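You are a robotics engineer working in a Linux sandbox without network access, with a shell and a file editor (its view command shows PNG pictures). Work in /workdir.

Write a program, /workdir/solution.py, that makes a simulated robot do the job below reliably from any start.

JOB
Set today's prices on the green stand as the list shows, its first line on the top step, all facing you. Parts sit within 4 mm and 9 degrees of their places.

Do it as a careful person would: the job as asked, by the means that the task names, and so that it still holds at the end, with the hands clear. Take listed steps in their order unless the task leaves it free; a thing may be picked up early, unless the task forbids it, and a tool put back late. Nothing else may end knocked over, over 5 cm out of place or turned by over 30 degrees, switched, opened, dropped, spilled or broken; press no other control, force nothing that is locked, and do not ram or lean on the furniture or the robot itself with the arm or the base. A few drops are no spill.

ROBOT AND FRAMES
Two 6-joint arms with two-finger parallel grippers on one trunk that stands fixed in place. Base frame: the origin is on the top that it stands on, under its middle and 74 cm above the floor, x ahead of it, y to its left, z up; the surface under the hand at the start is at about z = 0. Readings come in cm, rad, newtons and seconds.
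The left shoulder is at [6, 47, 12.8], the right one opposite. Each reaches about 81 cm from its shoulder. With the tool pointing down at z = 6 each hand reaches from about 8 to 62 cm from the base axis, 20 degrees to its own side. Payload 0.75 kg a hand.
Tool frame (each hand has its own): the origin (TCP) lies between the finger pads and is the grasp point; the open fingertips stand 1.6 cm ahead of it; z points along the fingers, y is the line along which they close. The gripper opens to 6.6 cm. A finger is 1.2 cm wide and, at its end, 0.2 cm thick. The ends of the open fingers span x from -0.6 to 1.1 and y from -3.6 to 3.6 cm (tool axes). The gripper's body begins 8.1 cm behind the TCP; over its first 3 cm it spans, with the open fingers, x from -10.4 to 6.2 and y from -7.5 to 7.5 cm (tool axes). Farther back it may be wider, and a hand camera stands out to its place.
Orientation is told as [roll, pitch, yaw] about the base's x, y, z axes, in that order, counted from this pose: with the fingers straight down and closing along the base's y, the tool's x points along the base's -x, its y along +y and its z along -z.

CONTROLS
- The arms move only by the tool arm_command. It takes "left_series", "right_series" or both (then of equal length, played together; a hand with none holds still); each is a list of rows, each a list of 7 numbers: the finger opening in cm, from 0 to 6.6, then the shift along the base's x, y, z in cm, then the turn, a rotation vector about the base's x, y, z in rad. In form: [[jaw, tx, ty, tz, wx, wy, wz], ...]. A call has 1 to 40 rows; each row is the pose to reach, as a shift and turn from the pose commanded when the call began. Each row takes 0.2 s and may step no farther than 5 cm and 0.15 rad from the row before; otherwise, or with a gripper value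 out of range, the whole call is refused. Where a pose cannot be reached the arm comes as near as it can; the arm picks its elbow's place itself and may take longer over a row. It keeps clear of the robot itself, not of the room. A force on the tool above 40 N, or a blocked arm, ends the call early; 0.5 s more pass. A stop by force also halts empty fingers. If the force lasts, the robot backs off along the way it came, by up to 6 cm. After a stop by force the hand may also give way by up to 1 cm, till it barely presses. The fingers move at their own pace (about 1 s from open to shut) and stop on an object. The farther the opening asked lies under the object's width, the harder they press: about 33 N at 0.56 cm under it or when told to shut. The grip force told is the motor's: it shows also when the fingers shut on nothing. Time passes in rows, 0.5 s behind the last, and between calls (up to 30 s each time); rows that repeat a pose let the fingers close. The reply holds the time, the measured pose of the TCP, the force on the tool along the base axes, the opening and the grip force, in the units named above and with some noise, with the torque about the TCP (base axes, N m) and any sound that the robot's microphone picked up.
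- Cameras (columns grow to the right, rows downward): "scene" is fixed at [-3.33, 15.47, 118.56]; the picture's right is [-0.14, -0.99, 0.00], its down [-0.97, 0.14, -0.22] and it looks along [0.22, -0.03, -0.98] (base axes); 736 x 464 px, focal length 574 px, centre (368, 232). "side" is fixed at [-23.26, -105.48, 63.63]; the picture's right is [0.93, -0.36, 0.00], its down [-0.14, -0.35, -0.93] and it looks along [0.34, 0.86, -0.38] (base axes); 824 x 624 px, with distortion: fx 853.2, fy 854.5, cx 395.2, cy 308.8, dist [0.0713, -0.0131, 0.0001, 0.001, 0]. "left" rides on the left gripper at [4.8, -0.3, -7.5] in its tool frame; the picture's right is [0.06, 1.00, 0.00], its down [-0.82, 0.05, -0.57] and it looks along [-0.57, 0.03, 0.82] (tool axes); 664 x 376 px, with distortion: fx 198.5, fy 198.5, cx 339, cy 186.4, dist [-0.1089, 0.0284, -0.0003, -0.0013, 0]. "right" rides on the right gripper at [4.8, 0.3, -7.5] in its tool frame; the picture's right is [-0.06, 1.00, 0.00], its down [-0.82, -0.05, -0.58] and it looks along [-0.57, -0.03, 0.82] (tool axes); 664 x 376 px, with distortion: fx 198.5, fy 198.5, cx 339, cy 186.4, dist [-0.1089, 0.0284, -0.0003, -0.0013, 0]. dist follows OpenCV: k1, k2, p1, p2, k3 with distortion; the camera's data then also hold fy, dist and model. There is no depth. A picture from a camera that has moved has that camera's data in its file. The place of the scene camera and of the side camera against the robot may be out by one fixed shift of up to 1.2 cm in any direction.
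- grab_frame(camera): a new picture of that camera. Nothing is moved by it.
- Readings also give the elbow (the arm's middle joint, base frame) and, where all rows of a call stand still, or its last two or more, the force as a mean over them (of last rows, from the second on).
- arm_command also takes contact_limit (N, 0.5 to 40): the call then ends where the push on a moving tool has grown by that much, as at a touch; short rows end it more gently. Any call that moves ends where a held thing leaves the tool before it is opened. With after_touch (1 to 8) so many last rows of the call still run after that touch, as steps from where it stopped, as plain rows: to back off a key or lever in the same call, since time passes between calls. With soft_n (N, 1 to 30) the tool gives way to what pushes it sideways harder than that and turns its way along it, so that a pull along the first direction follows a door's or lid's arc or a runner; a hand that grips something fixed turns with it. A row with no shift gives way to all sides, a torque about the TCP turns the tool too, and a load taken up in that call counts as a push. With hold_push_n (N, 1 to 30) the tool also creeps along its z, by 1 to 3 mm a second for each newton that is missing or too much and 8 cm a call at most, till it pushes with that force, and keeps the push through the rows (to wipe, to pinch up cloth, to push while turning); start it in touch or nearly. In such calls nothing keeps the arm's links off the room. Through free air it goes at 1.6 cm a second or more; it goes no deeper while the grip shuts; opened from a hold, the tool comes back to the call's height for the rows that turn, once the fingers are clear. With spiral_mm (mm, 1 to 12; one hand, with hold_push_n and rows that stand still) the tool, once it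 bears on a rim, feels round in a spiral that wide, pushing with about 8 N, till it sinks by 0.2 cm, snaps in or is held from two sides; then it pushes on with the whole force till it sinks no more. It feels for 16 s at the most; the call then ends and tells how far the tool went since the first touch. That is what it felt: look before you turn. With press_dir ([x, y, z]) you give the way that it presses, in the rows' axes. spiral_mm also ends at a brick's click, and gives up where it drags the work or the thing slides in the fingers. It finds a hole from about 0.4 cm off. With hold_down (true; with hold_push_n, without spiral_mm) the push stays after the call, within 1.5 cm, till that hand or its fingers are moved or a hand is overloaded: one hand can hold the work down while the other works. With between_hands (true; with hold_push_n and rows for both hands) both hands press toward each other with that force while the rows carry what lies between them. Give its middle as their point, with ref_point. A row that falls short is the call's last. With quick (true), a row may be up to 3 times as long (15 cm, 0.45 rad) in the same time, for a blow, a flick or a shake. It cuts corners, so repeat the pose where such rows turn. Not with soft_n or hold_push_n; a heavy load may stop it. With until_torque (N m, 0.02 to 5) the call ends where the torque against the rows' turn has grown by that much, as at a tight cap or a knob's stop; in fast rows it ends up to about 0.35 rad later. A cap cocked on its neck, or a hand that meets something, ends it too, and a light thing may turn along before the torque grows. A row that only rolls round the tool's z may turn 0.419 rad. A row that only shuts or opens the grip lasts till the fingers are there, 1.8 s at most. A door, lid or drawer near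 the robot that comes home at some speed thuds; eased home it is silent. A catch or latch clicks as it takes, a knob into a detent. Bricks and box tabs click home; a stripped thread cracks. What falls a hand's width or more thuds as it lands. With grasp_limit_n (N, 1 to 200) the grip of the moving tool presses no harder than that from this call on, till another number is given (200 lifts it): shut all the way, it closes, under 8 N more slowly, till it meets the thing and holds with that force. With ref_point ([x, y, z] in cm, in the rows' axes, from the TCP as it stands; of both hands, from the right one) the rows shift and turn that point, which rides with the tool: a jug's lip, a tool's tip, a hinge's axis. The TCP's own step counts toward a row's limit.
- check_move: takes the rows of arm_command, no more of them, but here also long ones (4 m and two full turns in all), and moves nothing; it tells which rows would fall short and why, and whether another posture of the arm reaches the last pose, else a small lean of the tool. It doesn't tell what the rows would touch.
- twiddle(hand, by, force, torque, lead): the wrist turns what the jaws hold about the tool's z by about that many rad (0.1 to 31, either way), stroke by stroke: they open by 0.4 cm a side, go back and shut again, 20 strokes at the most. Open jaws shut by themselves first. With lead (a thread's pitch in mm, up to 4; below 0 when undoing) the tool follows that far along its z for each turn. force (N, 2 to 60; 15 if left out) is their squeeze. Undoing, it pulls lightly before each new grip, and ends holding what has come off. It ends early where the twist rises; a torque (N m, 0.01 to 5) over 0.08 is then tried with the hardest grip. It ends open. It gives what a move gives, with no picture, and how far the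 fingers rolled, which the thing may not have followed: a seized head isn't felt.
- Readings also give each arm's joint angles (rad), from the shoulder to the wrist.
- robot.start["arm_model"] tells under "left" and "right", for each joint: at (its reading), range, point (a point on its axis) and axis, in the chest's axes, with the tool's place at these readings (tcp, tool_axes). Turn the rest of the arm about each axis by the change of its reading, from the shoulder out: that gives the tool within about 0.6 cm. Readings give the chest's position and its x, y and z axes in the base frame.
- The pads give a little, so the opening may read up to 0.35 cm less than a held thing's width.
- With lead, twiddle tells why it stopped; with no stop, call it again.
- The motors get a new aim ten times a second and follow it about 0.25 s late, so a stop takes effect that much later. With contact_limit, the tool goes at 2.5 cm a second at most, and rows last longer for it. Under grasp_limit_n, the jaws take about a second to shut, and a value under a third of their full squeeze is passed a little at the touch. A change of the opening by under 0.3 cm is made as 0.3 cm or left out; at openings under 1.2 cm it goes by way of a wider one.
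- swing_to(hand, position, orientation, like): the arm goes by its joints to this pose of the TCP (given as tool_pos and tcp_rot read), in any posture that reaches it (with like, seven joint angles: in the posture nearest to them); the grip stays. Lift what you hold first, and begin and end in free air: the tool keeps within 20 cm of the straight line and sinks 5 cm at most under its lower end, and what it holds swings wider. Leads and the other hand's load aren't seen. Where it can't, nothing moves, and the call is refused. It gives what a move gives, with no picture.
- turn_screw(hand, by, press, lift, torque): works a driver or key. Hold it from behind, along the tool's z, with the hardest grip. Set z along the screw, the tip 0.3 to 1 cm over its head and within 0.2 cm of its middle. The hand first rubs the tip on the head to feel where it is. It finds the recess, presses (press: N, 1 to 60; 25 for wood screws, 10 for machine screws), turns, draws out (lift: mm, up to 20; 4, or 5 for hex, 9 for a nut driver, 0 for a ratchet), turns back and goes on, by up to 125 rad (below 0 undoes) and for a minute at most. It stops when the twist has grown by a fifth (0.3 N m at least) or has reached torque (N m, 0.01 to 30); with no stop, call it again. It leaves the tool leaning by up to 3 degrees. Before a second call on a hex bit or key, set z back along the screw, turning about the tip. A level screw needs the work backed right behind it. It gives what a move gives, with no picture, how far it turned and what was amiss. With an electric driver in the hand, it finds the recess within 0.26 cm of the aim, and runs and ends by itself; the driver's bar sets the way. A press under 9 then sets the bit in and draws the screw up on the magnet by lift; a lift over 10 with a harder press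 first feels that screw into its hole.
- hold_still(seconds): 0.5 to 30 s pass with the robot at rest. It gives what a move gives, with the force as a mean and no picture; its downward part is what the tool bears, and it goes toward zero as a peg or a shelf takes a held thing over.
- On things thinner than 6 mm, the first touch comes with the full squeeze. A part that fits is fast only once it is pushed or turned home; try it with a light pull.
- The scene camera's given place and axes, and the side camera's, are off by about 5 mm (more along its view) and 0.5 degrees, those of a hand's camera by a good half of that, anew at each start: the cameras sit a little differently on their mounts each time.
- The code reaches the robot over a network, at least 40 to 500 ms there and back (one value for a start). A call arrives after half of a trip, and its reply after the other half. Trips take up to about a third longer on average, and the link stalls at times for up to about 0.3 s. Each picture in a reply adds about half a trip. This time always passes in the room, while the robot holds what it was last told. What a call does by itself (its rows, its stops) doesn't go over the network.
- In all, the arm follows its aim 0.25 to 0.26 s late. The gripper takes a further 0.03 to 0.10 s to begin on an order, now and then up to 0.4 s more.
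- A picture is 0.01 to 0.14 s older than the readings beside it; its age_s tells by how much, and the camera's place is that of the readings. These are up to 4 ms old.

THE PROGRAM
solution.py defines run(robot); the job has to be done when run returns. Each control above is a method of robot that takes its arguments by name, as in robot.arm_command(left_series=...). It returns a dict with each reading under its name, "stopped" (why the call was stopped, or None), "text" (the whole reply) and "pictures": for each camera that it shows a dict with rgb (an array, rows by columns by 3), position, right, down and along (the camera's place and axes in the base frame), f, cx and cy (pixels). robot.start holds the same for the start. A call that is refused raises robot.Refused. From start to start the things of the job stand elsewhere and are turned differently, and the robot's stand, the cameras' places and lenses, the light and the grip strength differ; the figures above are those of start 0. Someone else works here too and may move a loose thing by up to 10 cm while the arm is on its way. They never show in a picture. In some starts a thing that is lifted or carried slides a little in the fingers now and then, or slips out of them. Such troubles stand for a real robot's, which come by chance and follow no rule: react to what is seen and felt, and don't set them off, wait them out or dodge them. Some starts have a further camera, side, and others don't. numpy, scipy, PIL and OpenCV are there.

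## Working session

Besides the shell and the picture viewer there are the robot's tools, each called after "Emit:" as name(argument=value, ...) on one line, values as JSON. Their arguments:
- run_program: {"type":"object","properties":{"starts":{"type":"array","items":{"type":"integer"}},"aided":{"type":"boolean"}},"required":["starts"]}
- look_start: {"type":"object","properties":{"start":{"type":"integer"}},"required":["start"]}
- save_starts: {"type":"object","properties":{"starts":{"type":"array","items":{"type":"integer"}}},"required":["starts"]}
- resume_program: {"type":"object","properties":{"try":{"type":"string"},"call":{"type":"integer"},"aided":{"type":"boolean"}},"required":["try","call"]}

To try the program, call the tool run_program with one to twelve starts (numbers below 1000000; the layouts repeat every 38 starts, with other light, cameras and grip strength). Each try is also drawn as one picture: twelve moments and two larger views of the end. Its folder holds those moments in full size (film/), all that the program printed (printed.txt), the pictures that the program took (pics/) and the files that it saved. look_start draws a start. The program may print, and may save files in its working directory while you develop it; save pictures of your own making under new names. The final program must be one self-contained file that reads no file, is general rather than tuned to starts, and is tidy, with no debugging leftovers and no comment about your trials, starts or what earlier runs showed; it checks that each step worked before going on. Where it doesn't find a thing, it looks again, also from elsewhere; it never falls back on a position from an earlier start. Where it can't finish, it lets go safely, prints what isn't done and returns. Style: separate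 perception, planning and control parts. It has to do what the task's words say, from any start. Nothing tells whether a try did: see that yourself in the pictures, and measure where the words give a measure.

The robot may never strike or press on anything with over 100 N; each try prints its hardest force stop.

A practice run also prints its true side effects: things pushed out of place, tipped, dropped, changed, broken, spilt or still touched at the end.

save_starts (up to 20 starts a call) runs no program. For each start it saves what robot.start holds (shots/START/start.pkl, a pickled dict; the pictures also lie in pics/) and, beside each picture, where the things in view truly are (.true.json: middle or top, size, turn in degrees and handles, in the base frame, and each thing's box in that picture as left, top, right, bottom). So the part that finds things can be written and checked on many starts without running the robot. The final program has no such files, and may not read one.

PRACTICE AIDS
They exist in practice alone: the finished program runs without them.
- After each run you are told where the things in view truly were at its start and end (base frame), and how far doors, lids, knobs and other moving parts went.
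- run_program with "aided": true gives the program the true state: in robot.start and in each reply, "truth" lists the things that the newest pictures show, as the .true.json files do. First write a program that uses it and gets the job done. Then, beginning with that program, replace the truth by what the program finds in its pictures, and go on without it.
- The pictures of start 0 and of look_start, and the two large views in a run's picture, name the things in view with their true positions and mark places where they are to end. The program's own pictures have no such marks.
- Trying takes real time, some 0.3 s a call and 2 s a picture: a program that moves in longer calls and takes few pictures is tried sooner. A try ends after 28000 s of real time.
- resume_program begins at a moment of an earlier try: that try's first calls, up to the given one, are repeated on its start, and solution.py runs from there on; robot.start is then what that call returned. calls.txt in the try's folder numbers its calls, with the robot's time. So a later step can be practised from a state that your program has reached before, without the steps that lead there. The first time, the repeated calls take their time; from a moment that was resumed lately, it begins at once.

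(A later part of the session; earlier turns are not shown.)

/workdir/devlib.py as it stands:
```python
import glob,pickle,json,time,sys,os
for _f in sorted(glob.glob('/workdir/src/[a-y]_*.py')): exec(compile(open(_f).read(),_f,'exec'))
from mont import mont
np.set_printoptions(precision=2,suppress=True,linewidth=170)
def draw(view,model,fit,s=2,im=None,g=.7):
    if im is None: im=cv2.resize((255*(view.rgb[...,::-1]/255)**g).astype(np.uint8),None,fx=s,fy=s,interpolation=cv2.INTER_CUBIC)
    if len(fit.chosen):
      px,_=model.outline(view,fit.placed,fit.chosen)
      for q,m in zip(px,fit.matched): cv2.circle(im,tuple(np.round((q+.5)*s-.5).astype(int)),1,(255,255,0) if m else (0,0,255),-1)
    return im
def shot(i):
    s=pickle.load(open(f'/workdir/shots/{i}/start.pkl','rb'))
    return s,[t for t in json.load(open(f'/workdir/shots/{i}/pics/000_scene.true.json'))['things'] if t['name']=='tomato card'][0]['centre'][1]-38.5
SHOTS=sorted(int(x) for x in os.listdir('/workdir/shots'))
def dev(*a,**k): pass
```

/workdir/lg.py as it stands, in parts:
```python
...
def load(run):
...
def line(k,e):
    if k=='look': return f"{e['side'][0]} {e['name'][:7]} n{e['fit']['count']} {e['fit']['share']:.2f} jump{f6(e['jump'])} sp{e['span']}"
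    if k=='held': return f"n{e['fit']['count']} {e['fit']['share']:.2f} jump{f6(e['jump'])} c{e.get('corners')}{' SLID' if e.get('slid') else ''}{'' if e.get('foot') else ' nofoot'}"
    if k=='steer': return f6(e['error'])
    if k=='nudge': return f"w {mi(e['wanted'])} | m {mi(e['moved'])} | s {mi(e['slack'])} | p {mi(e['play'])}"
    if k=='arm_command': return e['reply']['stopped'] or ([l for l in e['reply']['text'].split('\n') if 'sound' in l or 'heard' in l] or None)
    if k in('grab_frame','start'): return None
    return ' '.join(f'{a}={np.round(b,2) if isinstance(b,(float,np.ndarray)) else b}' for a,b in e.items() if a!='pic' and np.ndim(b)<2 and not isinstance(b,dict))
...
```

Emit:
run_program(starts=[39,61,29,36,26,17,18,19,21,22,25,27], aided=true)

```text
start 39: the program ran to its end; ended at 740 s after 518 calls; force stops 0; side effects: none; picture: runs/012_start39/film.png
truly, at the start (base frame, cm): tomato card middle [26.2, 43.5, 5.7], turned -90.0 degrees; number one tile middle [21.0, 36.5, 4.5], turned -90.0 degrees; number two tile middle [15.8, -11.5, 3.3], turned -90.0 degrees; number five tile middle [21.0, 31.5, 4.5], turned -90.0 degrees; aubergine card middle [26.2, -23.5, 5.7], turned -90.0 degrees; number one tile middle [21.0, -11.5, 4.5], turned -90.0 degrees; number four tile middle [15.8, 36.5, 3.3], turned -90.0 degrees; number zero tile middle [15.8, 31.5, 3.3], turned -90.0 degrees; carrot card middle [21.0, 43.5, 4.5], turned -90.0 degrees; number zero tile middle [15.8, -16.5, 3.3], turned -90.0 degrees; number seven tile middle [31.4, -16.5, 6.9], turned -90.0 degrees; number five tile middle [26.2, -11.5, 5.7], turned -90.0 degrees; lime card middle [21.0, -23.5, 4.5], turned -90.0 degrees; number zero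 tile middle [26.2, -16.5, 5.7], turned -90.0 degrees; number eight tile middle [26.2, 36.5, 5.7], turned -90.0 degrees; number zero tile middle [31.4, -11.5, 6.9], turned -90.0 degrees
truly, at the end (base frame, cm): tomato card middle [31.8, 18.5, 10.0], turned -90.0 degrees; number one tile middle [31.8, 10.6, 10.0], turned -90.0 degrees; number two tile middle [31.8, 5.0, 10.0], turned -91.0 degrees; number five tile middle [21.4, -0.3, 5.6], turned -90.0 degrees; aubergine card middle [26.6, 18.4, 7.8], turned -91.0 degrees; number one tile middle [26.6, 10.5, 7.8], turned -90.0 degrees; number four tile middle [26.6, 5.0, 7.8], turned -90.0 degrees; number zero tile middle [21.4, 10.4, 5.6], turned -90.0 degrees; carrot card middle [21.4, 18.6, 5.6], turned -90.0 degrees; number zero tile middle [16.1, -0.3, 3.4], turned -90.0 degrees; number seven tile middle [21.4, 4.9, 5.6], turned -90.0 degrees; number five tile middle [31.8, -0.3, 10.0], turned -90.0 degrees; lime card middle [16.2, 18.5, 3.4], turned -90.0 degrees; number zero tile middle [16.1, 10.6, 3.4], turned -90.0 degrees; number eight tile middle [16.1, 5.0, 3.4], turned -90.0 degrees; number zero tile middle [26.6, -0.4, 7.8], turned -90.0 degrees
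The prices are set.
cpu 35

start 61: the program ran to its end; ended at 677 s after 507 calls; force stops 0; side effects: none; picture: runs/012_start61/film.png
truly, at the start (base frame, cm): tomato card middle [26.2, 43.5, 5.7], turned -90.0 degrees; number one tile middle [21.0, 36.5, 4.5], turned -90.0 degrees; number two tile middle [15.8, -11.5, 3.3], turned -90.0 degrees; number five tile middle [21.0, 31.5, 4.5], turned -90.0 degrees; aubergine card middle [26.2, -23.5, 5.7], turned -90.0 degrees; number one tile middle [21.0, -11.5, 4.5], turned -90.0 degrees; number four tile middle [15.8, 36.5, 3.3], turned -90.0 degrees; number zero tile middle [15.8, 31.5, 3.3], turned -90.0 degrees; carrot card middle [21.0, 43.5, 4.5], turned -90.0 degrees; number zero tile middle [15.8, -16.5, 3.3], turned -90.0 degrees; number seven tile middle [31.4, -16.5, 6.9], turned -90.0 degrees; number five tile middle [26.2, -11.5, 5.7], turned -90.0 degrees; lime card middle [21.0, -23.5, 4.5], turned -90.0 degrees; number zero tile middle [26.2, -16.5, 5.7], turned -90.0 degrees; number eight tile middle [26.2, 36.5, 5.7], turned -90.0 degrees; number zero tile middle [31.4, -11.5, 6.9], turned -90.0 degrees
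truly, at the end (base frame, cm): tomato card middle [31.7, 18.6, 10.0], turned -90.0 degrees; number one tile middle [26.8, 10.5, 7.8], turned -90.0 degrees; number two tile middle [31.8, 4.9, 10.0], turned -90.0 degrees; number five tile middle [32.0, -0.2, 10.0], turned -90.0 degrees; aubergine card middle [26.6, 18.6, 7.8], turned -90.0 degrees; number one tile middle [21.0, -11.4, 5.0], turned -90.0 degrees; number four tile middle [26.6, 4.9, 7.8], turned -90.0 degrees; number zero tile middle [21.4, 10.5, 5.6], turned -90.0 degrees; carrot card middle [21.4, 18.5, 5.6], turned -90.0 degrees; number zero tile middle [16.2, -0.3, 3.4], turned -90.0 degrees; number seven tile middle [21.4, 4.9, 5.6], turned -90.0 degrees; number five tile middle [21.3, -0.3, 5.6], turned -90.0 degrees; lime card middle [16.2, 18.5, 3.4], turned -90.0 degrees; number zero tile middle [16.2, 10.5, 3.4], turned -90.0 degrees; number eight tile middle [16.3, 4.8, 3.4], turned -90.0 degrees; number zero tile middle [26.6, -0.3, 7.8], turned -90.0 degrees
Trying again, as the right arm was stopped: stopped in row 6 (right hand): the held thing left the tool; the commanded pose is now the measured one.
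Not done: slot 2 of step 4 of the green stand is empty.
cpu 35

start 29: the program ran to its end; ended at 735 s after 563 calls; force stops 0; side effects: none; picture: runs/012_start29/film.png
truly, at the start (base frame, cm): tomato card middle [26.2, 43.5, 5.7], turned -90.0 degrees; number one tile middle [21.0, 36.5, 4.5], turned -90.0 degrees; number two tile middle [15.8, -11.5, 3.3], turned -90.0 degrees; number five tile middle [21.0, 31.5, 4.5], turned -90.0 degrees; aubergine card middle [26.2, -23.5, 5.7], turned -90.0 degrees; number one tile middle [21.0, -11.5, 4.5], turned -90.0 degrees; number four tile middle [15.8, 36.5, 3.3], turned -90.0 degrees; number zero tile middle [15.8, 31.5, 3.3], turned -90.0 degrees; carrot card middle [21.0, 43.5, 4.5], turned -90.0 degrees; number zero tile middle [15.8, -16.5, 3.3], turned -90.0 degrees; number seven tile middle [31.4, -16.5, 6.9], turned -90.0 degrees; number five tile middle [26.2, -11.5, 5.7], turned -90.0 degrees; lime card middle [21.0, -23.5, 4.5], turned -90.0 degrees; number zero tile middle [26.2, -16.5, 5.7], turned -90.0 degrees; number eight tile middle [26.2, 36.5, 5.7], turned -90.0 degrees; number zero tile middle [31.4, -11.5, 6.9], turned -90.0 degrees
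truly, at the end (base frame, cm): tomato card middle [31.7, 18.6, 10.0], turned -90.0 degrees; number one tile middle [31.8, 10.6, 10.0], turned -90.0 degrees; number two tile middle [31.8, 4.9, 10.0], turned -90.0 degrees; number five tile middle [31.8, -0.3, 10.0], turned -90.0 degrees; aubergine card middle [26.6, 18.5, 7.8], turned -90.0 degrees; number one tile middle [26.6, 10.4, 7.8], turned -90.0 degrees; number four tile middle [26.6, 5.0, 7.8], turned -90.0 degrees; number zero tile middle [21.5, 10.5, 5.6], turned -90.0 degrees; carrot card middle [21.3, 18.6, 5.6], turned -90.0 degrees; number zero tile middle [16.2, -0.4, 3.4], turned -90.0 degrees; number seven tile middle [21.4, 4.9, 5.6], turned -90.0 degrees; number five tile middle [21.6, -0.3, 5.6], turned -90.0 degrees; lime card middle [16.2, 18.6, 3.4], turned -90.0 degrees; number zero tile middle [16.2, 10.5, 3.4], turned -90.0 degrees; number eight tile middle [16.3, 5.0, 3.4], turned -90.0 degrees; number zero tile middle [26.6, -0.3, 7.8], turned -90.0 degrees
The prices are set.
cpu 37

start 36: the program ran to its end; ended at 697 s after 502 calls; force stops 0; side effects: none; picture: runs/012_start36/film.png
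truly, at the start (base frame, cm): tomato card middle [26.2, 43.5, 5.7], turned -90.0 degrees; number one tile middle [21.0, 36.5, 4.5], turned -90.0 degrees; number two tile middle [15.8, -11.5, 3.3], turned -90.0 degrees; number five tile middle [21.0, 31.5, 4.5], turned -90.0 degrees; aubergine card middle [26.2, -23.5, 5.7], turned -90.0 degrees; number one tile middle [21.0, -11.5, 4.5], turned -90.0 degrees; number four tile middle [15.8, 36.5, 3.3], turned -90.0 degrees; number zero tile middle [15.8, 31.5, 3.3], turned -90.0 degrees; carrot card middle [21.0, 43.5, 4.5], turned -90.0 degrees; number zero tile middle [15.8, -16.5, 3.3], turned -90.0 degrees; number seven tile middle [31.4, -16.5, 6.9], turned -90.0 degrees; number five tile middle [26.2, -11.5, 5.7], turned -90.0 degrees; lime card middle [21.0, -23.5, 4.5], turned -90.0 degrees; number zero tile middle [26.2, -16.5, 5.7], turned -90.0 degrees; number eight tile middle [26.2, 36.5, 5.7], turned -90.0 degrees; number zero tile middle [31.4, -11.5, 6.9], turned -90.0 degrees
truly, at the end (base frame, cm): tomato card middle [31.8, 18.6, 10.0], turned -90.0 degrees; number one tile middle [31.8, 10.6, 10.0], turned -90.0 degrees; number two tile middle [32.0, 4.9, 10.0], turned -90.0 degrees; number five tile middle [21.4, -0.3, 5.6], turned -90.0 degrees; aubergine card middle [26.6, 18.4, 7.8], turned -90.0 degrees; number one tile middle [26.7, 10.4, 7.8], turned -90.0 degrees; number four tile middle [26.6, 4.9, 7.8], turned -90.0 degrees; number zero tile middle [21.5, 10.4, 5.6], turned -90.0 degrees; carrot card middle [21.4, 18.5, 5.6], turned -90.0 degrees; number zero tile middle [16.2, -0.3, 3.4], turned -90.0 degrees; number seven tile middle [21.4, 4.9, 5.6], turned -90.0 degrees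; number five tile middle [31.8, -0.3, 10.0], turned -90.0 degrees; lime card middle [16.2, 18.6, 3.4], turned -90.0 degrees; number zero tile middle [16.2, 10.6, 3.4], turned -90.0 degrees; number eight tile middle [16.2, 4.9, 3.4], turned -90.0 degrees; number zero tile middle [26.7, -0.4, 7.8], turned -90.0 degrees
The prices are set.
cpu 34

start 26: the program ran to its end; ended at 890 s after 520 calls; force stops 0; side effects: none; picture: runs/012_start26/film.png
truly, at the start (base frame, cm): tomato card middle [26.2, 33.5, 5.7], turned -90.0 degrees; number one tile middle [21.0, 26.5, 4.5], turned -90.0 degrees; number two tile middle [15.8, -21.5, 3.3], turned -90.0 degrees; number five tile middle [21.0, 21.5, 4.5], turned -90.0 degrees; aubergine card middle [26.2, -33.5, 5.7], turned -90.0 degrees; number one tile middle [21.0, -21.5, 4.5], turned -90.0 degrees; number four tile middle [15.8, 26.5, 3.3], turned -90.0 degrees; number zero tile middle [15.8, 21.5, 3.3], turned -90.0 degrees; carrot card middle [21.0, 33.5, 4.5], turned -90.0 degrees; number zero tile middle [15.8, -26.5, 3.3], turned -90.0 degrees; number seven tile middle [31.4, -26.5, 6.9], turned -90.0 degrees; number five tile middle [26.2, -21.5, 5.7], turned -90.0 degrees; lime card middle [21.0, -33.5, 4.5], turned -90.0 degrees; number zero tile middle [26.2, -26.5, 5.7], turned -90.0 degrees; number eight tile middle [26.2, 26.5, 5.7], turned -90.0 degrees; number zero tile middle [31.4, -21.5, 6.9], turned -90.0 degrees
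truly, at the end (base frame, cm): tomato card middle [31.8, 8.6, 10.0], turned -90.0 degrees; number one tile middle [31.8, 0.5, 10.0], turned -90.0 degrees; number two tile middle [31.9, -5.1, 10.0], turned -90.0 degrees; number five tile middle [21.3, -10.2, 5.6], turned -90.0 degrees; aubergine card middle [26.6, 8.4, 7.8], turned -90.0 degrees; number one tile middle [26.6, 0.4, 7.8], turned -90.0 degrees; number four tile middle [26.8, -5.0, 7.8], turned -90.0 degrees; number zero tile middle [21.5, 0.5, 5.6], turned -90.0 degrees; carrot card middle [21.4, 8.6, 5.6], turned -90.0 degrees; number zero tile middle [16.2, -10.4, 3.4], turned -90.0 degrees; number seven tile middle [21.5, -5.1, 5.6], turned -90.0 degrees; number five tile middle [31.8, -10.4, 10.0], turned -90.0 degrees; lime card middle [16.2, 8.5, 3.4], turned -90.0 degrees; number zero tile middle [16.2, 0.5, 3.4], turned -90.0 degrees; number eight tile middle [16.2, -5.2, 3.4], turned -90.0 degrees; number zero tile middle [26.6, -10.4, 7.8], turned -90.0 degrees
The prices are set.
cpu 36

start 17: the program ran to its end; ended at 724 s after 556 calls; force stops 0; side effects: none; picture: runs/012_start17/film.png
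truly, at the start (base frame, cm): tomato card middle [26.2, 38.5, 5.7], turned -90.0 degrees; number one tile middle [21.0, 31.5, 4.5], turned -90.0 degrees; number two tile middle [15.8, -16.5, 3.3], turned -90.0 degrees; number five tile middle [21.0, 26.5, 4.5], turned -90.0 degrees; aubergine card middle [26.2, -28.5, 5.7], turned -90.0 degrees; number one tile middle [21.0, -16.5, 4.5], turned -90.0 degrees; number four tile middle [15.8, 31.5, 3.3], turned -90.0 degrees; number zero tile middle [15.8, 26.5, 3.3], turned -90.0 degrees; carrot card middle [21.0, 38.5, 4.5], turned -90.0 degrees; number zero tile middle [15.8, -21.5, 3.3], turned -90.0 degrees; number seven tile middle [31.4, -21.5, 6.9], turned -90.0 degrees; number five tile middle [26.2, -16.5, 5.7], turned -90.0 degrees; lime card middle [21.0, -28.5, 4.5], turned -90.0 degrees; number zero tile middle [26.2, -21.5, 5.7], turned -90.0 degrees; number eight tile middle [26.2, 31.5, 5.7], turned -90.0 degrees; number zero tile middle [31.4, -16.5, 6.9], turned -90.0 degrees
truly, at the end (base frame, cm): tomato card middle [31.8, 13.5, 10.0], turned -90.0 degrees; number one tile middle [31.9, 5.5, 10.0], turned -90.0 degrees; number two tile middle [31.8, -0.1, 10.0], turned -90.0 degrees; number five tile middle [21.4, -5.3, 5.6], turned -90.0 degrees; aubergine card middle [26.6, 13.6, 7.8], turned -90.0 degrees; number one tile middle [26.4, 5.5, 7.8], turned -90.0 degrees; number four tile middle [26.6, -0.1, 7.8], turned -90.0 degrees; number zero tile middle [21.4, 5.6, 5.6], turned -90.0 degrees; carrot card middle [21.6, 13.5, 5.6], turned -90.0 degrees; number zero tile middle [16.2, -5.4, 3.4], turned -90.0 degrees; number seven tile middle [21.4, -0.1, 5.6], turned -90.0 degrees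; number five tile middle [31.8, -5.3, 10.0], turned -90.0 degrees; lime card middle [16.2, 13.5, 3.4], turned -90.0 degrees; number zero tile middle [16.2, 5.5, 3.4], turned -90.0 degrees; number eight tile middle [16.0, -0.1, 3.4], turned -90.0 degrees; number zero tile middle [26.6, -5.4, 7.8], turned -90.0 degrees
The prices are set.
cpu 36

start 18: the program ran to its end; ended at 688 s after 526 calls; force stops 0; side effects: none; picture: runs/012_start18/film.png
truly, at the start (base frame, cm): tomato card middle [26.2, 38.5, 5.7], turned -90.0 degrees; number one tile middle [21.0, 31.5, 4.5], turned -90.0 degrees; number two tile middle [15.8, -16.5, 3.3], turned -90.0 degrees; number five tile middle [21.0, 26.5, 4.5], turned -90.0 degrees; aubergine card middle [26.2, -28.5, 5.7], turned -90.0 degrees; number one tile middle [21.0, -16.5, 4.5], turned -90.0 degrees; number four tile middle [15.8, 31.5, 3.3], turned -90.0 degrees; number zero tile middle [15.8, 26.5, 3.3], turned -90.0 degrees; carrot card middle [21.0, 38.5, 4.5], turned -90.0 degrees; number zero tile middle [15.8, -21.5, 3.3], turned -90.0 degrees; number seven tile middle [31.4, -21.5, 6.9], turned -90.0 degrees; number five tile middle [26.2, -16.5, 5.7], turned -90.0 degrees; lime card middle [21.0, -28.5, 4.5], turned -90.0 degrees; number zero tile middle [26.2, -21.5, 5.7], turned -90.0 degrees; number eight tile middle [26.2, 31.5, 5.7], turned -90.0 degrees; number zero tile middle [31.4, -16.5, 6.9], turned -90.0 degrees
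truly, at the end (base frame, cm): tomato card middle [31.8, 13.6, 10.0], turned -90.0 degrees; number one tile middle [21.0, 31.5, 4.5], turned -89.0 degrees; number two tile middle [31.7, -0.1, 10.0], turned -90.0 degrees; number five tile middle [21.4, -5.3, 5.6], turned -90.0 degrees; aubergine card middle [26.5, 13.4, 7.8], turned -90.0 degrees; number one tile middle [26.6, 5.5, 7.8], turned -90.0 degrees; number four tile middle [26.6, -0.1, 7.8], turned -90.0 degrees; number zero tile middle [21.4, 5.6, 5.6], turned -90.0 degrees; carrot card middle [21.4, 13.6, 5.6], turned -90.0 degrees; number zero tile middle [16.2, -5.3, 3.4], turned -90.0 degrees; number seven tile middle [21.3, -0.2, 5.6], turned -90.0 degrees; number five tile middle [31.7, -5.4, 10.0], turned -90.0 degrees; lime card middle [16.2, 13.5, 3.4], turned -90.0 degrees; number zero tile middle [16.1, 5.6, 3.4], turned -90.0 degrees; number eight tile middle [16.2, -0.2, 3.4], turned -90.0 degrees; number zero tile middle [26.6, -5.4, 7.8], turned -90.0 degrees
Trying again, as the left arm was stopped: stopped in row 7 (left hand): the held thing left the tool; the commanded pose is now the measured one.
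Not done: slot 2 of step 4 of the green stand is empty.
cpu 34

start 19: the program ran to its end; ended at 904 s after 605 calls; force stops 0; side effects: none; picture: runs/012_start19/film.png
truly, at the start (base frame, cm): tomato card middle [26.2, 38.5, 5.7], turned -90.0 degrees; number one tile middle [21.0, 31.5, 4.5], turned -90.0 degrees; number two tile middle [15.8, -16.5, 3.3], turned -90.0 degrees; number five tile middle [21.0, 26.5, 4.5], turned -90.0 degrees; aubergine card middle [26.2, -28.5, 5.7], turned -90.0 degrees; number one tile middle [21.0, -16.5, 4.5], turned -90.0 degrees; number four tile middle [15.8, 31.5, 3.3], turned -90.0 degrees; number zero tile middle [15.8, 26.5, 3.3], turned -90.0 degrees; carrot card middle [21.0, 38.5, 4.5], turned -90.0 degrees; number zero tile middle [15.8, -21.5, 3.3], turned -90.0 degrees; number seven tile middle [31.4, -21.5, 6.9], turned -90.0 degrees; number five tile middle [26.2, -16.5, 5.7], turned -90.0 degrees; lime card middle [21.0, -28.5, 4.5], turned -90.0 degrees; number zero tile middle [26.2, -21.5, 5.7], turned -90.0 degrees; number eight tile middle [26.2, 31.5, 5.7], turned -90.0 degrees; number zero tile middle [31.4, -16.5, 6.9], turned -90.0 degrees
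truly, at the end (base frame, cm): tomato card middle [31.7, 13.6, 10.0], turned -90.0 degrees; number one tile middle [31.8, 5.5, 10.0], turned -90.0 degrees; number two tile middle [31.9, -0.1, 10.0], turned -90.0 degrees; number five tile middle [21.4, -5.3, 5.6], turned -90.0 degrees; aubergine card middle [26.6, 13.5, 7.8], turned -90.0 degrees; number one tile middle [26.6, 5.5, 7.8], turned -90.0 degrees; number four tile middle [26.6, 0.0, 7.8], turned -90.0 degrees; number zero tile middle [21.5, 5.4, 5.6], turned -90.0 degrees; carrot card middle [21.4, 13.4, 5.6], turned -90.0 degrees; number zero tile middle [16.3, -5.3, 3.4], turned -90.0 degrees; number seven tile middle [21.4, -0.1, 5.6], turned -90.0 degrees; number five tile middle [31.7, -5.2, 10.0], turned -90.0 degrees; lime card middle [16.2, 13.6, 3.4], turned -90.0 degrees; number zero tile middle [16.2, 5.4, 3.4], turned -90.0 degrees; number eight tile middle [16.1, -0.1, 3.4], turned -90.0 degrees; number zero tile middle [26.6, -5.3, 7.8], turned -90.0 degrees
The prices are set.
cpu 41

start 21: the program ran to its end; ended at 731 s after 501 calls; force stops 0; side effects: none; picture: runs/012_start21/film.png
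truly, at the start (base frame, cm): tomato card middle [26.2, 38.5, 5.7], turned -90.0 degrees; number one tile middle [21.0, 31.5, 4.5], turned -90.0 degrees; number two tile middle [15.8, -16.5, 3.3], turned -90.0 degrees; number five tile middle [21.0, 26.5, 4.5], turned -90.0 degrees; aubergine card middle [26.2, -28.5, 5.7], turned -90.0 degrees; number one tile middle [21.0, -16.5, 4.5], turned -90.0 degrees; number four tile middle [15.8, 31.5, 3.3], turned -90.0 degrees; number zero tile middle [15.8, 26.5, 3.3], turned -90.0 degrees; carrot card middle [21.0, 38.5, 4.5], turned -90.0 degrees; number zero tile middle [15.8, -21.5, 3.3], turned -90.0 degrees; number seven tile middle [31.4, -21.5, 6.9], turned -90.0 degrees; number five tile middle [26.2, -16.5, 5.7], turned -90.0 degrees; lime card middle [21.0, -28.5, 4.5], turned -90.0 degrees; number zero tile middle [26.2, -21.5, 5.7], turned -90.0 degrees; number eight tile middle [26.2, 31.5, 5.7], turned -90.0 degrees; number zero tile middle [31.4, -16.5, 6.9], turned -90.0 degrees
truly, at the end (base frame, cm): tomato card middle [31.8, 13.6, 10.0], turned -90.0 degrees; number one tile middle [31.8, 5.5, 10.0], turned -90.0 degrees; number two tile middle [31.8, -0.1, 10.0], turned -90.0 degrees; number five tile middle [21.4, -5.3, 5.6], turned -90.0 degrees; aubergine card middle [26.6, 13.4, 7.8], turned -90.0 degrees; number one tile middle [26.6, 5.5, 7.8], turned -90.0 degrees; number four tile middle [26.7, 0.0, 7.8], turned -90.0 degrees; number zero tile middle [21.6, 5.6, 5.6], turned -90.0 degrees; carrot card middle [21.4, 13.6, 5.6], turned -90.0 degrees; number zero tile middle [16.2, -5.3, 3.4], turned -90.0 degrees; number seven tile middle [21.3, -0.1, 5.6], turned -90.0 degrees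; number five tile middle [31.8, -5.3, 10.0], turned -90.0 degrees; lime card middle [16.4, 13.5, 3.4], turned -90.0 degrees; number zero tile middle [16.2, 5.4, 3.4], turned -90.0 degrees; number eight tile middle [16.2, -0.1, 3.4], turned -90.0 degrees; number zero tile middle [26.6, -5.3, 7.8], turned -90.0 degrees
The prices are set.
cpu 33

start 22: the program ran to its end; ended at 713 s after 519 calls; force stops 0; side effects: none; picture: runs/012_start22/film.png
truly, at the start (base frame, cm): tomato card middle [26.2, 38.5, 5.7], turned -90.0 degrees; number one tile middle [21.0, 31.5, 4.5], turned -90.0 degrees; number two tile middle [15.8, -16.5, 3.3], turned -90.0 degrees; number five tile middle [21.0, 26.5, 4.5], turned -90.0 degrees; aubergine card middle [26.2, -28.5, 5.7], turned -90.0 degrees; number one tile middle [21.0, -16.5, 4.5], turned -90.0 degrees; number four tile middle [15.8, 31.5, 3.3], turned -90.0 degrees; number zero tile middle [15.8, 26.5, 3.3], turned -90.0 degrees; carrot card middle [21.0, 38.5, 4.5], turned -90.0 degrees; number zero tile middle [15.8, -21.5, 3.3], turned -90.0 degrees; number seven tile middle [31.4, -21.5, 6.9], turned -90.0 degrees; number five tile middle [26.2, -16.5, 5.7], turned -90.0 degrees; lime card middle [21.0, -28.5, 4.5], turned -90.0 degrees; number zero tile middle [26.2, -21.5, 5.7], turned -90.0 degrees; number eight tile middle [26.2, 31.5, 5.7], turned -90.0 degrees; number zero tile middle [31.4, -16.5, 6.9], turned -90.0 degrees
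truly, at the end (base frame, cm): tomato card middle [31.8, 13.6, 10.0], turned -90.0 degrees; number one tile middle [32.0, 5.5, 10.0], turned -90.0 degrees; number two tile middle [31.8, -0.1, 10.0], turned -90.0 degrees; number five tile middle [21.4, -5.3, 5.6], turned -90.0 degrees; aubergine card middle [26.6, 13.5, 7.8], turned -90.0 degrees; number one tile middle [26.6, 5.5, 7.8], turned -90.0 degrees; number four tile middle [26.6, 0.0, 7.8], turned -90.0 degrees; number zero tile middle [21.3, 5.4, 5.6], turned -90.0 degrees; carrot card middle [21.4, 13.6, 5.6], turned -90.0 degrees; number zero tile middle [16.2, -5.3, 3.4], turned -90.0 degrees; number seven tile middle [21.3, -0.1, 5.6], turned -90.0 degrees; number five tile middle [31.8, -5.4, 10.0], turned -90.0 degrees; lime card middle [16.2, 13.5, 3.4], turned -90.0 degrees; number zero tile middle [16.3, 5.5, 3.4], turned -90.0 degrees; number eight tile middle [16.3, 0.0, 3.4], turned -90.0 degrees; number zero tile middle [26.7, -5.4, 7.8], turned -90.0 degrees
The prices are set.
cpu 35

start 25: the program ran to its end; ended at 778 s after 564 calls; force stops 0; side effects: none; picture: runs/012_start25/film.png
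truly, at the start (base frame, cm): tomato card middle [26.2, 38.5, 5.7], turned -90.0 degrees; number one tile middle [21.0, 31.5, 4.5], turned -90.0 degrees; number two tile middle [15.8, -16.5, 3.3], turned -90.0 degrees; number five tile middle [21.0, 26.5, 4.5], turned -90.0 degrees; aubergine card middle [26.2, -28.5, 5.7], turned -90.0 degrees; number one tile middle [21.0, -16.5, 4.5], turned -90.0 degrees; number four tile middle [15.8, 31.5, 3.3], turned -90.0 degrees; number zero tile middle [15.8, 26.5, 3.3], turned -90.0 degrees; carrot card middle [21.0, 38.5, 4.5], turned -90.0 degrees; number zero tile middle [15.8, -21.5, 3.3], turned -90.0 degrees; number seven tile middle [31.4, -21.5, 6.9], turned -90.0 degrees; number five tile middle [26.2, -16.5, 5.7], turned -90.0 degrees; lime card middle [21.0, -28.5, 4.5], turned -90.0 degrees; number zero tile middle [26.2, -21.5, 5.7], turned -90.0 degrees; number eight tile middle [26.2, 31.5, 5.7], turned -90.0 degrees; number zero tile middle [31.4, -16.5, 6.9], turned -90.0 degrees
truly, at the end (base frame, cm): tomato card middle [31.8, 13.6, 10.0], turned -90.0 degrees; number one tile middle [31.7, 5.6, 10.0], turned -90.0 degrees; number two tile middle [31.8, 0.0, 10.0], turned -90.0 degrees; number five tile middle [21.5, -5.2, 5.6], turned -90.0 degrees; aubergine card middle [26.6, 13.5, 7.8], turned -90.0 degrees; number one tile middle [26.6, 5.5, 7.8], turned -90.0 degrees; number four tile middle [26.5, -0.1, 7.8], turned -90.0 degrees; number zero tile middle [21.5, 5.5, 5.6], turned -90.0 degrees; carrot card middle [21.5, 13.6, 5.6], turned -90.0 degrees; number zero tile middle [16.2, -5.4, 3.4], turned -90.0 degrees; number seven tile middle [21.3, -0.1, 5.6], turned -90.0 degrees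; number five tile middle [31.8, -5.3, 10.0], turned -90.0 degrees; lime card middle [16.2, 13.5, 3.4], turned -90.0 degrees; number zero tile middle [16.2, 5.4, 3.4], turned -90.0 degrees; number eight tile middle [16.2, -0.1, 3.4], turned -90.0 degrees; number zero tile middle [26.8, -5.4, 7.8], turned -90.0 degrees
The prices are set.
cpu 38

start 27: the program ran to its end; ended at 657 s after 495 calls; force stops 0; side effects: none; picture: runs/012_start27/film.png
truly, at the start (base frame, cm): tomato card middle [26.2, 38.5, 5.7], turned -90.0 degrees; number one tile middle [21.0, 31.5, 4.5], turned -90.0 degrees; number two tile middle [15.8, -16.5, 3.3], turned -90.0 degrees; number five tile middle [21.0, 26.5, 4.5], turned -90.0 degrees; aubergine card middle [26.2, -28.5, 5.7], turned -90.0 degrees; number one tile middle [21.0, -16.5, 4.5], turned -90.0 degrees; number four tile middle [15.8, 31.5, 3.3], turned -90.0 degrees; number zero tile middle [15.8, 26.5, 3.3], turned -90.0 degrees; carrot card middle [21.0, 38.5, 4.5], turned -90.0 degrees; number zero tile middle [15.8, -21.5, 3.3], turned -90.0 degrees; number seven tile middle [31.4, -21.5, 6.9], turned -90.0 degrees; number five tile middle [26.2, -16.5, 5.7], turned -90.0 degrees; lime card middle [21.0, -28.5, 4.5], turned -90.0 degrees; number zero tile middle [26.2, -21.5, 5.7], turned -90.0 degrees; number eight tile middle [26.2, 31.5, 5.7], turned -90.0 degrees; number zero tile middle [31.4, -16.5, 6.9], turned -90.0 degrees
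truly, at the end (base frame, cm): tomato card middle [31.8, 13.6, 10.0], turned -90.0 degrees; number one tile middle [31.8, 5.5, 10.0], turned -90.0 degrees; number two tile middle [31.7, -0.1, 10.0], turned -90.0 degrees; number five tile middle [21.3, -5.2, 5.6], turned -90.0 degrees; aubergine card middle [26.6, 13.6, 7.8], turned -90.0 degrees; number one tile middle [26.6, 5.5, 7.8], turned -90.0 degrees; number four tile middle [26.6, 0.0, 7.8], turned -90.0 degrees; number zero tile middle [21.3, 5.5, 5.6], turned -90.0 degrees; carrot card middle [21.4, 13.5, 5.6], turned -90.0 degrees; number zero tile middle [16.3, -5.3, 3.4], turned -90.0 degrees; number seven tile middle [21.2, -0.1, 5.6], turned -90.0 degrees; number five tile middle [31.8, -5.3, 10.0], turned -90.0 degrees; lime card middle [16.2, 13.6, 3.4], turned -90.0 degrees; number zero tile middle [16.2, 5.5, 3.4], turned -90.0 degrees; number eight tile middle [16.2, 0.0, 3.4], turned -90.0 degrees; number zero tile middle [26.5, -5.4, 7.8], turned -90.0 degrees
The prices are set.
cpu 34
```

```bash
cd /workdir && python rep.py 012 | cut -c1-220; cat > slipout.py <<'E'
from lg import *
for r in sys.argv[1:]:
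    L=load(r);i=[i for i,(k,e) in enumerate(L) if k=='trouble'][0];n=0
    for j,(k,e) in enumerate(L[:i+25]):
        if k=='move': n+=1;mv=e
        if j<i-9: continue
        if k=='arm_command':
            rp=e['reply'];s=mv['side'];print(j,'move#',n,rp['time_s'],rp[s+'_tool_pos'],rp[s+'_gripper_width'],rp[s+'_finger_force'],rp[s+'_wrist_force'],len(list(e['args'].values())[0]))
            if rp['stopped']: print(np.round(list(e['args'].values())[0],2)[:,:4].tolist());print(rp['text'][:300]); print([l for l in rp['text'].split('\n') if 'sound' in l])
        elif k in('rack','trouble','move'): print(j,k,line(k,e))
        elif k=='grab_frame': print(j,k,e['args'])
E
python slipout.py 012_start61 012_start18
```

```text
== 012_start17 t 723.8 calib [0.84, 0.78, 1.0, 0.79, 0.81, 1.0] racks 4 lists 1 share min 0.55
16 moves, looks 14.6 160:r01/33(0.1 -0.1 -7) 1108:l22/11(-0.2 0.1 0)
== 012_start18 t 687.5 calib [0.97, 0.87, 0.91, 1.0] racks 4 lists 1 share min 0.58
1333 arm_command stopped in row 7 (left hand): the held thing left the tool; the commanded pose is now the measured one
1334 trouble text=the left arm was stopped: stopped in row 7 (left hand): the held thing left the tool; the commanded pose is now the measured one
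16 moves, looks 13.6 691:l10/14(-0.0 -0.3 4) 784:r20/16(0.1 -0.2 -3) 892:r21/23(-0.0 -0.3 -0) 1222:r32/13(0.1 -0.5 -0)
== 012_start19 t 903.2 calib [0.97, 1.0] racks 4 lists 1 share min 0.59
16 moves, looks 16.5 710:l10/24(-0.1 -0.6 7) 970:r21/30 1581:l31/24
== 012_start21 t 730.2 calib [0.87, 0.85, 1.0, 0.9, 0.82, 1.0] racks 4 lists 1 share min 0.57
16 moves, looks 13.0 
== 012_start22 t 712.5 calib [0.84, 0.78, 1.0, 0.87, 0.94, 1.0] racks 4 lists 1 share min 0.61
16 moves, looks 13.5 
== 012_start25 t 777.5 calib [1.0, 0.85, 0.97] racks 4 lists 1 share min 0.59
16 moves, looks 15.1 522:r12/34
== 012_start26 t 889.6 calib [0.91, 0.88, 1.0, 0.84, 0.81, 1.0] racks 4 lists 1 share min 0.60
16 moves, looks 13.5 
== 012_start27 t 656.9 calib [0.87, 1.0, 0.96, 0.82, 1.0] racks 4 lists 1 share min 0.59
16 moves, looks 12.9 232:l02/13(-0.1 -0.4 1) 922:l22/12(-0.2 0.1 1)
== 012_start29 t 735.1 calib [0.74, 0.84, 1.0, 0.84, 0.88, 1.0] racks 4 lists 1 share min 0.56
16 moves, looks 14.9 488:r12/14(0.1 -0.4 -1) 873:r20/20(0.0 -0.3 -5) 1200:l22/12in1.0
== 012_start36 t 697.1 calib [0.91, 0.78, 1.0, 0.99] racks 6 lists 2 share min 0.60
16 moves, looks 13.0 1018:l22/13in1.0
== 012_start39 t 739.9 calib [0.96, 0.99, 1.0] racks 4 lists 1 share min 0.57
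16 moves, looks 13.8 350:l02/17(-0.0 -0.8 -0) 777:l10/13(-0.1 -0.3 4) 1114:l22/12in0.5 1447:l30/13(-0.1 -0.2 3)
== 012_start61 t 676.5 calib [0.99, 0.97] racks 4 lists 1 share min 0.48
957 arm_command stopped in row 6 (right hand): the held thing left the tool; the commanded pose is now the measured one
958 trouble text=the right arm was stopped: stopped in row 6 (right hand): the held thing left the tool; the commanded pose is now the measured one
16 moves, looks 13.2 41:r00/22(-0.2 -1.3 -10) 1050:l22/12in1.4 1133:l21/12(-0.1 -0.6 -1)
951 move# 10 426.2 [21.21, -11.89, 7.11] 0.38 32.8 [0.8, 0.7, 2.0] 4
953 grab_frame {'camera': 'right'}
955 move# 10 428.7 [21.2, -11.7, 9.9] 0.38 33.0 [0.7, -0.3, -2.5] 8
957 move# 10 430.9 [21.23, -10.93, 18.59] 0.0 26.3 [0.7, 1.0, 0.8] 17
[[0.0, -0.05, -0.03, 1.21], [0.0, -0.16, -0.09, 3.86], [0.0, -0.27, -0.15, 6.51], [0.0, -0.32, -0.17, 7.72], [0.0, -0.21, 0.25, 7.72], [0.0, 0.1, 1.44, 7.73], [0.0, 0.56, 3.23, 7.75], [0.0, 1.14, 5.48, 7.77], [0.0, 1.79, 8.02, 7.8], [0.0, 2.49, 10.72, 7.82], [0.0, 3.18, 13.42, 7.85], [0.0, 3.84, 15.97, 7.88], [0.0, 4.42, 18.21, 7.9], [0.0, 4.88, 20.0, 7.92], [0.0, 5.18, 21.19, 7.93], [0.0, 5.3, 21.62, 7.93], [0.0, 5.3, 21.62, 7.93]]
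time_s: 430.9
left_tool_pos: [23.95, 51.8, 26.91]
left_tcp_rot: [0.018, 0.052, -1.634]
left_wrist_force: [0.4, 0.3, -1.1]
left_ft_torque: [-0.02, -0.02, 0.0]
left_gripper_width: 2.38
left_finger_force: 0.1
left_joint angles: [-0.213, -0.583, 0.0, 1.962, -0.045, 1.73, -1.855]
left_elbow: [-5.31, 44.5
[]
958 trouble text=the right arm was stopped: stopped in row 6 (right hand): the held thing left the tool; the commanded pose is now the measured one
959 grab_frame {'camera': 'right'}
960 grab_frame {'camera': 'scene'}
961 grab_frame {'camera': 'side'}
962 move# 10 433.0 [21.21, -10.91, 18.61] 2.42 0.0 [-0.3, 1.3, 0.4] 3
963 move# 10 435.2 [21.07, -11.17, 22.92] 2.42 0.1 [0.8, -0.3, -2.7] 8
965 move# 10 439.3 [23.54, -52.28, 26.83] 2.42 0.0 [-2.4, 1.2, -3.3] 17
966 grab_frame {'camera': 'scene'}
967 grab_frame {'camera': 'side'}
968 move side=right src=(3, 0) dst=(2, 3) lean=6.0
969 move# 11 443.9 [30.84, -11.53, 14.21] 2.42 0.1 [-2.2, -2.9, -1.4] 18
970 grab_frame {'camera': 'right'}
975 move# 11 446.1 [31.28, -11.39, 12.76] 2.42 0.1 [0.5, 0.9, 1.9] 6
977 grab_frame {'camera': 'right'}
981 move# 11 448.7 [31.25, -11.4, 9.45] 2.42 0.1 [0.5, 1.4, 2.1] 9
1327 move# 14 599.0 [20.68, 30.95, 6.81] 0.39 32.7 [3.1, -0.7, 0.7] 4
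1329 grab_frame {'camera': 'left'}
1331 move# 14 601.2 [20.65, 31.08, 8.9] 0.39 32.2 [0.2, 0.6, -1.5] 7
1333 move# 14 603.0 [20.76, 30.96, 20.17] 0.0 25.1 [0.5, 0.2, -2.2] 22
[[0.0, -0.01, 0.01, 0.84], [0.0, -0.04, 0.04, 2.95], [0.0, -0.08, 0.08, 5.68], [0.0, -0.11, 0.12, 8.42], [0.0, -0.14, 0.15, 10.53], [0.0, -0.15, 0.16, 11.37], [0.0, -0.01, -0.17, 11.37], [0.0, 0.38, -1.11, 11.37], [0.0, 0.98, -2.56, 11.37], [0.0, 1.76, -4.42, 11.37], [0.0, 2.67, -6.62, 11.37], [0.0, 3.68, -9.04, 11.37], [0.0, 4.75, -11.6, 11.37], [0.0, 5.84, -14.21, 11.37], [0.0, 6.91, -16.78, 11.37], [0.0, 7.92, -19.2, 11.37], [0.0, 8.83, -21.39, 11.36], [0.0, 9.61, -23.26, 11.36], [0.0, 10.21, -24.7, 11.36], [0.0, 10.61, -25.64, 11.36], [0.0, 10.74, -25.97, 11.36], [0.0, 10.74, -25.97, 11.36]]
time_s: 603.0
left_tool_pos: [20.76, 30.96, 20.17]
left_tcp_rot: [-0.025, -0.105, -1.59]
left_wrist_force: [0.5, 0.2, -2.2]
left_ft_torque: [-0.05, -0.07, -0.01]
left_gripper_width: 0.0
left_finger_force: 25.1
left_joint angles: [0.742, -0.503, 0.0, 2.138, 0.094, 1.457, -0.859]
left_elbow: [-0.81, 5
[]
1334 trouble text=the left arm was stopped: stopped in row 7 (left hand): the held thing left the tool; the commanded pose is now the measured one
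1335 grab_frame {'camera': 'left'}
1336 grab_frame {'camera': 'scene'}
1337 grab_frame {'camera': 'side'}
1338 move# 14 605.0 [20.75, 30.94, 20.22] 2.39 0.0 [0.0, 0.6, 0.9] 3
1339 move# 14 607.0 [20.56, 31.14, 23.51] 2.39 0.2 [1.1, 0.4, -1.8] 7
1341 move# 14 609.8 [26.39, 51.8, 27.29] 2.39 0.0 [-2.2, -1.8, -2.8] 11
1342 grab_frame {'camera': 'scene'}
1343 grab_frame {'camera': 'side'}
1344 move side=right src=(2, 0) dst=(3, 3) lean=6.0
1345 move# 15 613.9 [25.96, -16.24, 13.42] 2.37 0.1 [-1.4, -2.4, 0.4] 16
1346 grab_frame {'camera': 'right'}
1351 move# 15 616.2 [25.89, -16.03, 11.28] 2.37 0.2 [0.2, -0.1, 1.8] 7
1353 grab_frame {'camera': 'right'}
1357 move# 15 618.8 [25.89, -15.8, 7.77] 2.37 0.1 [1.1, 0.9, 1.9] 9
```

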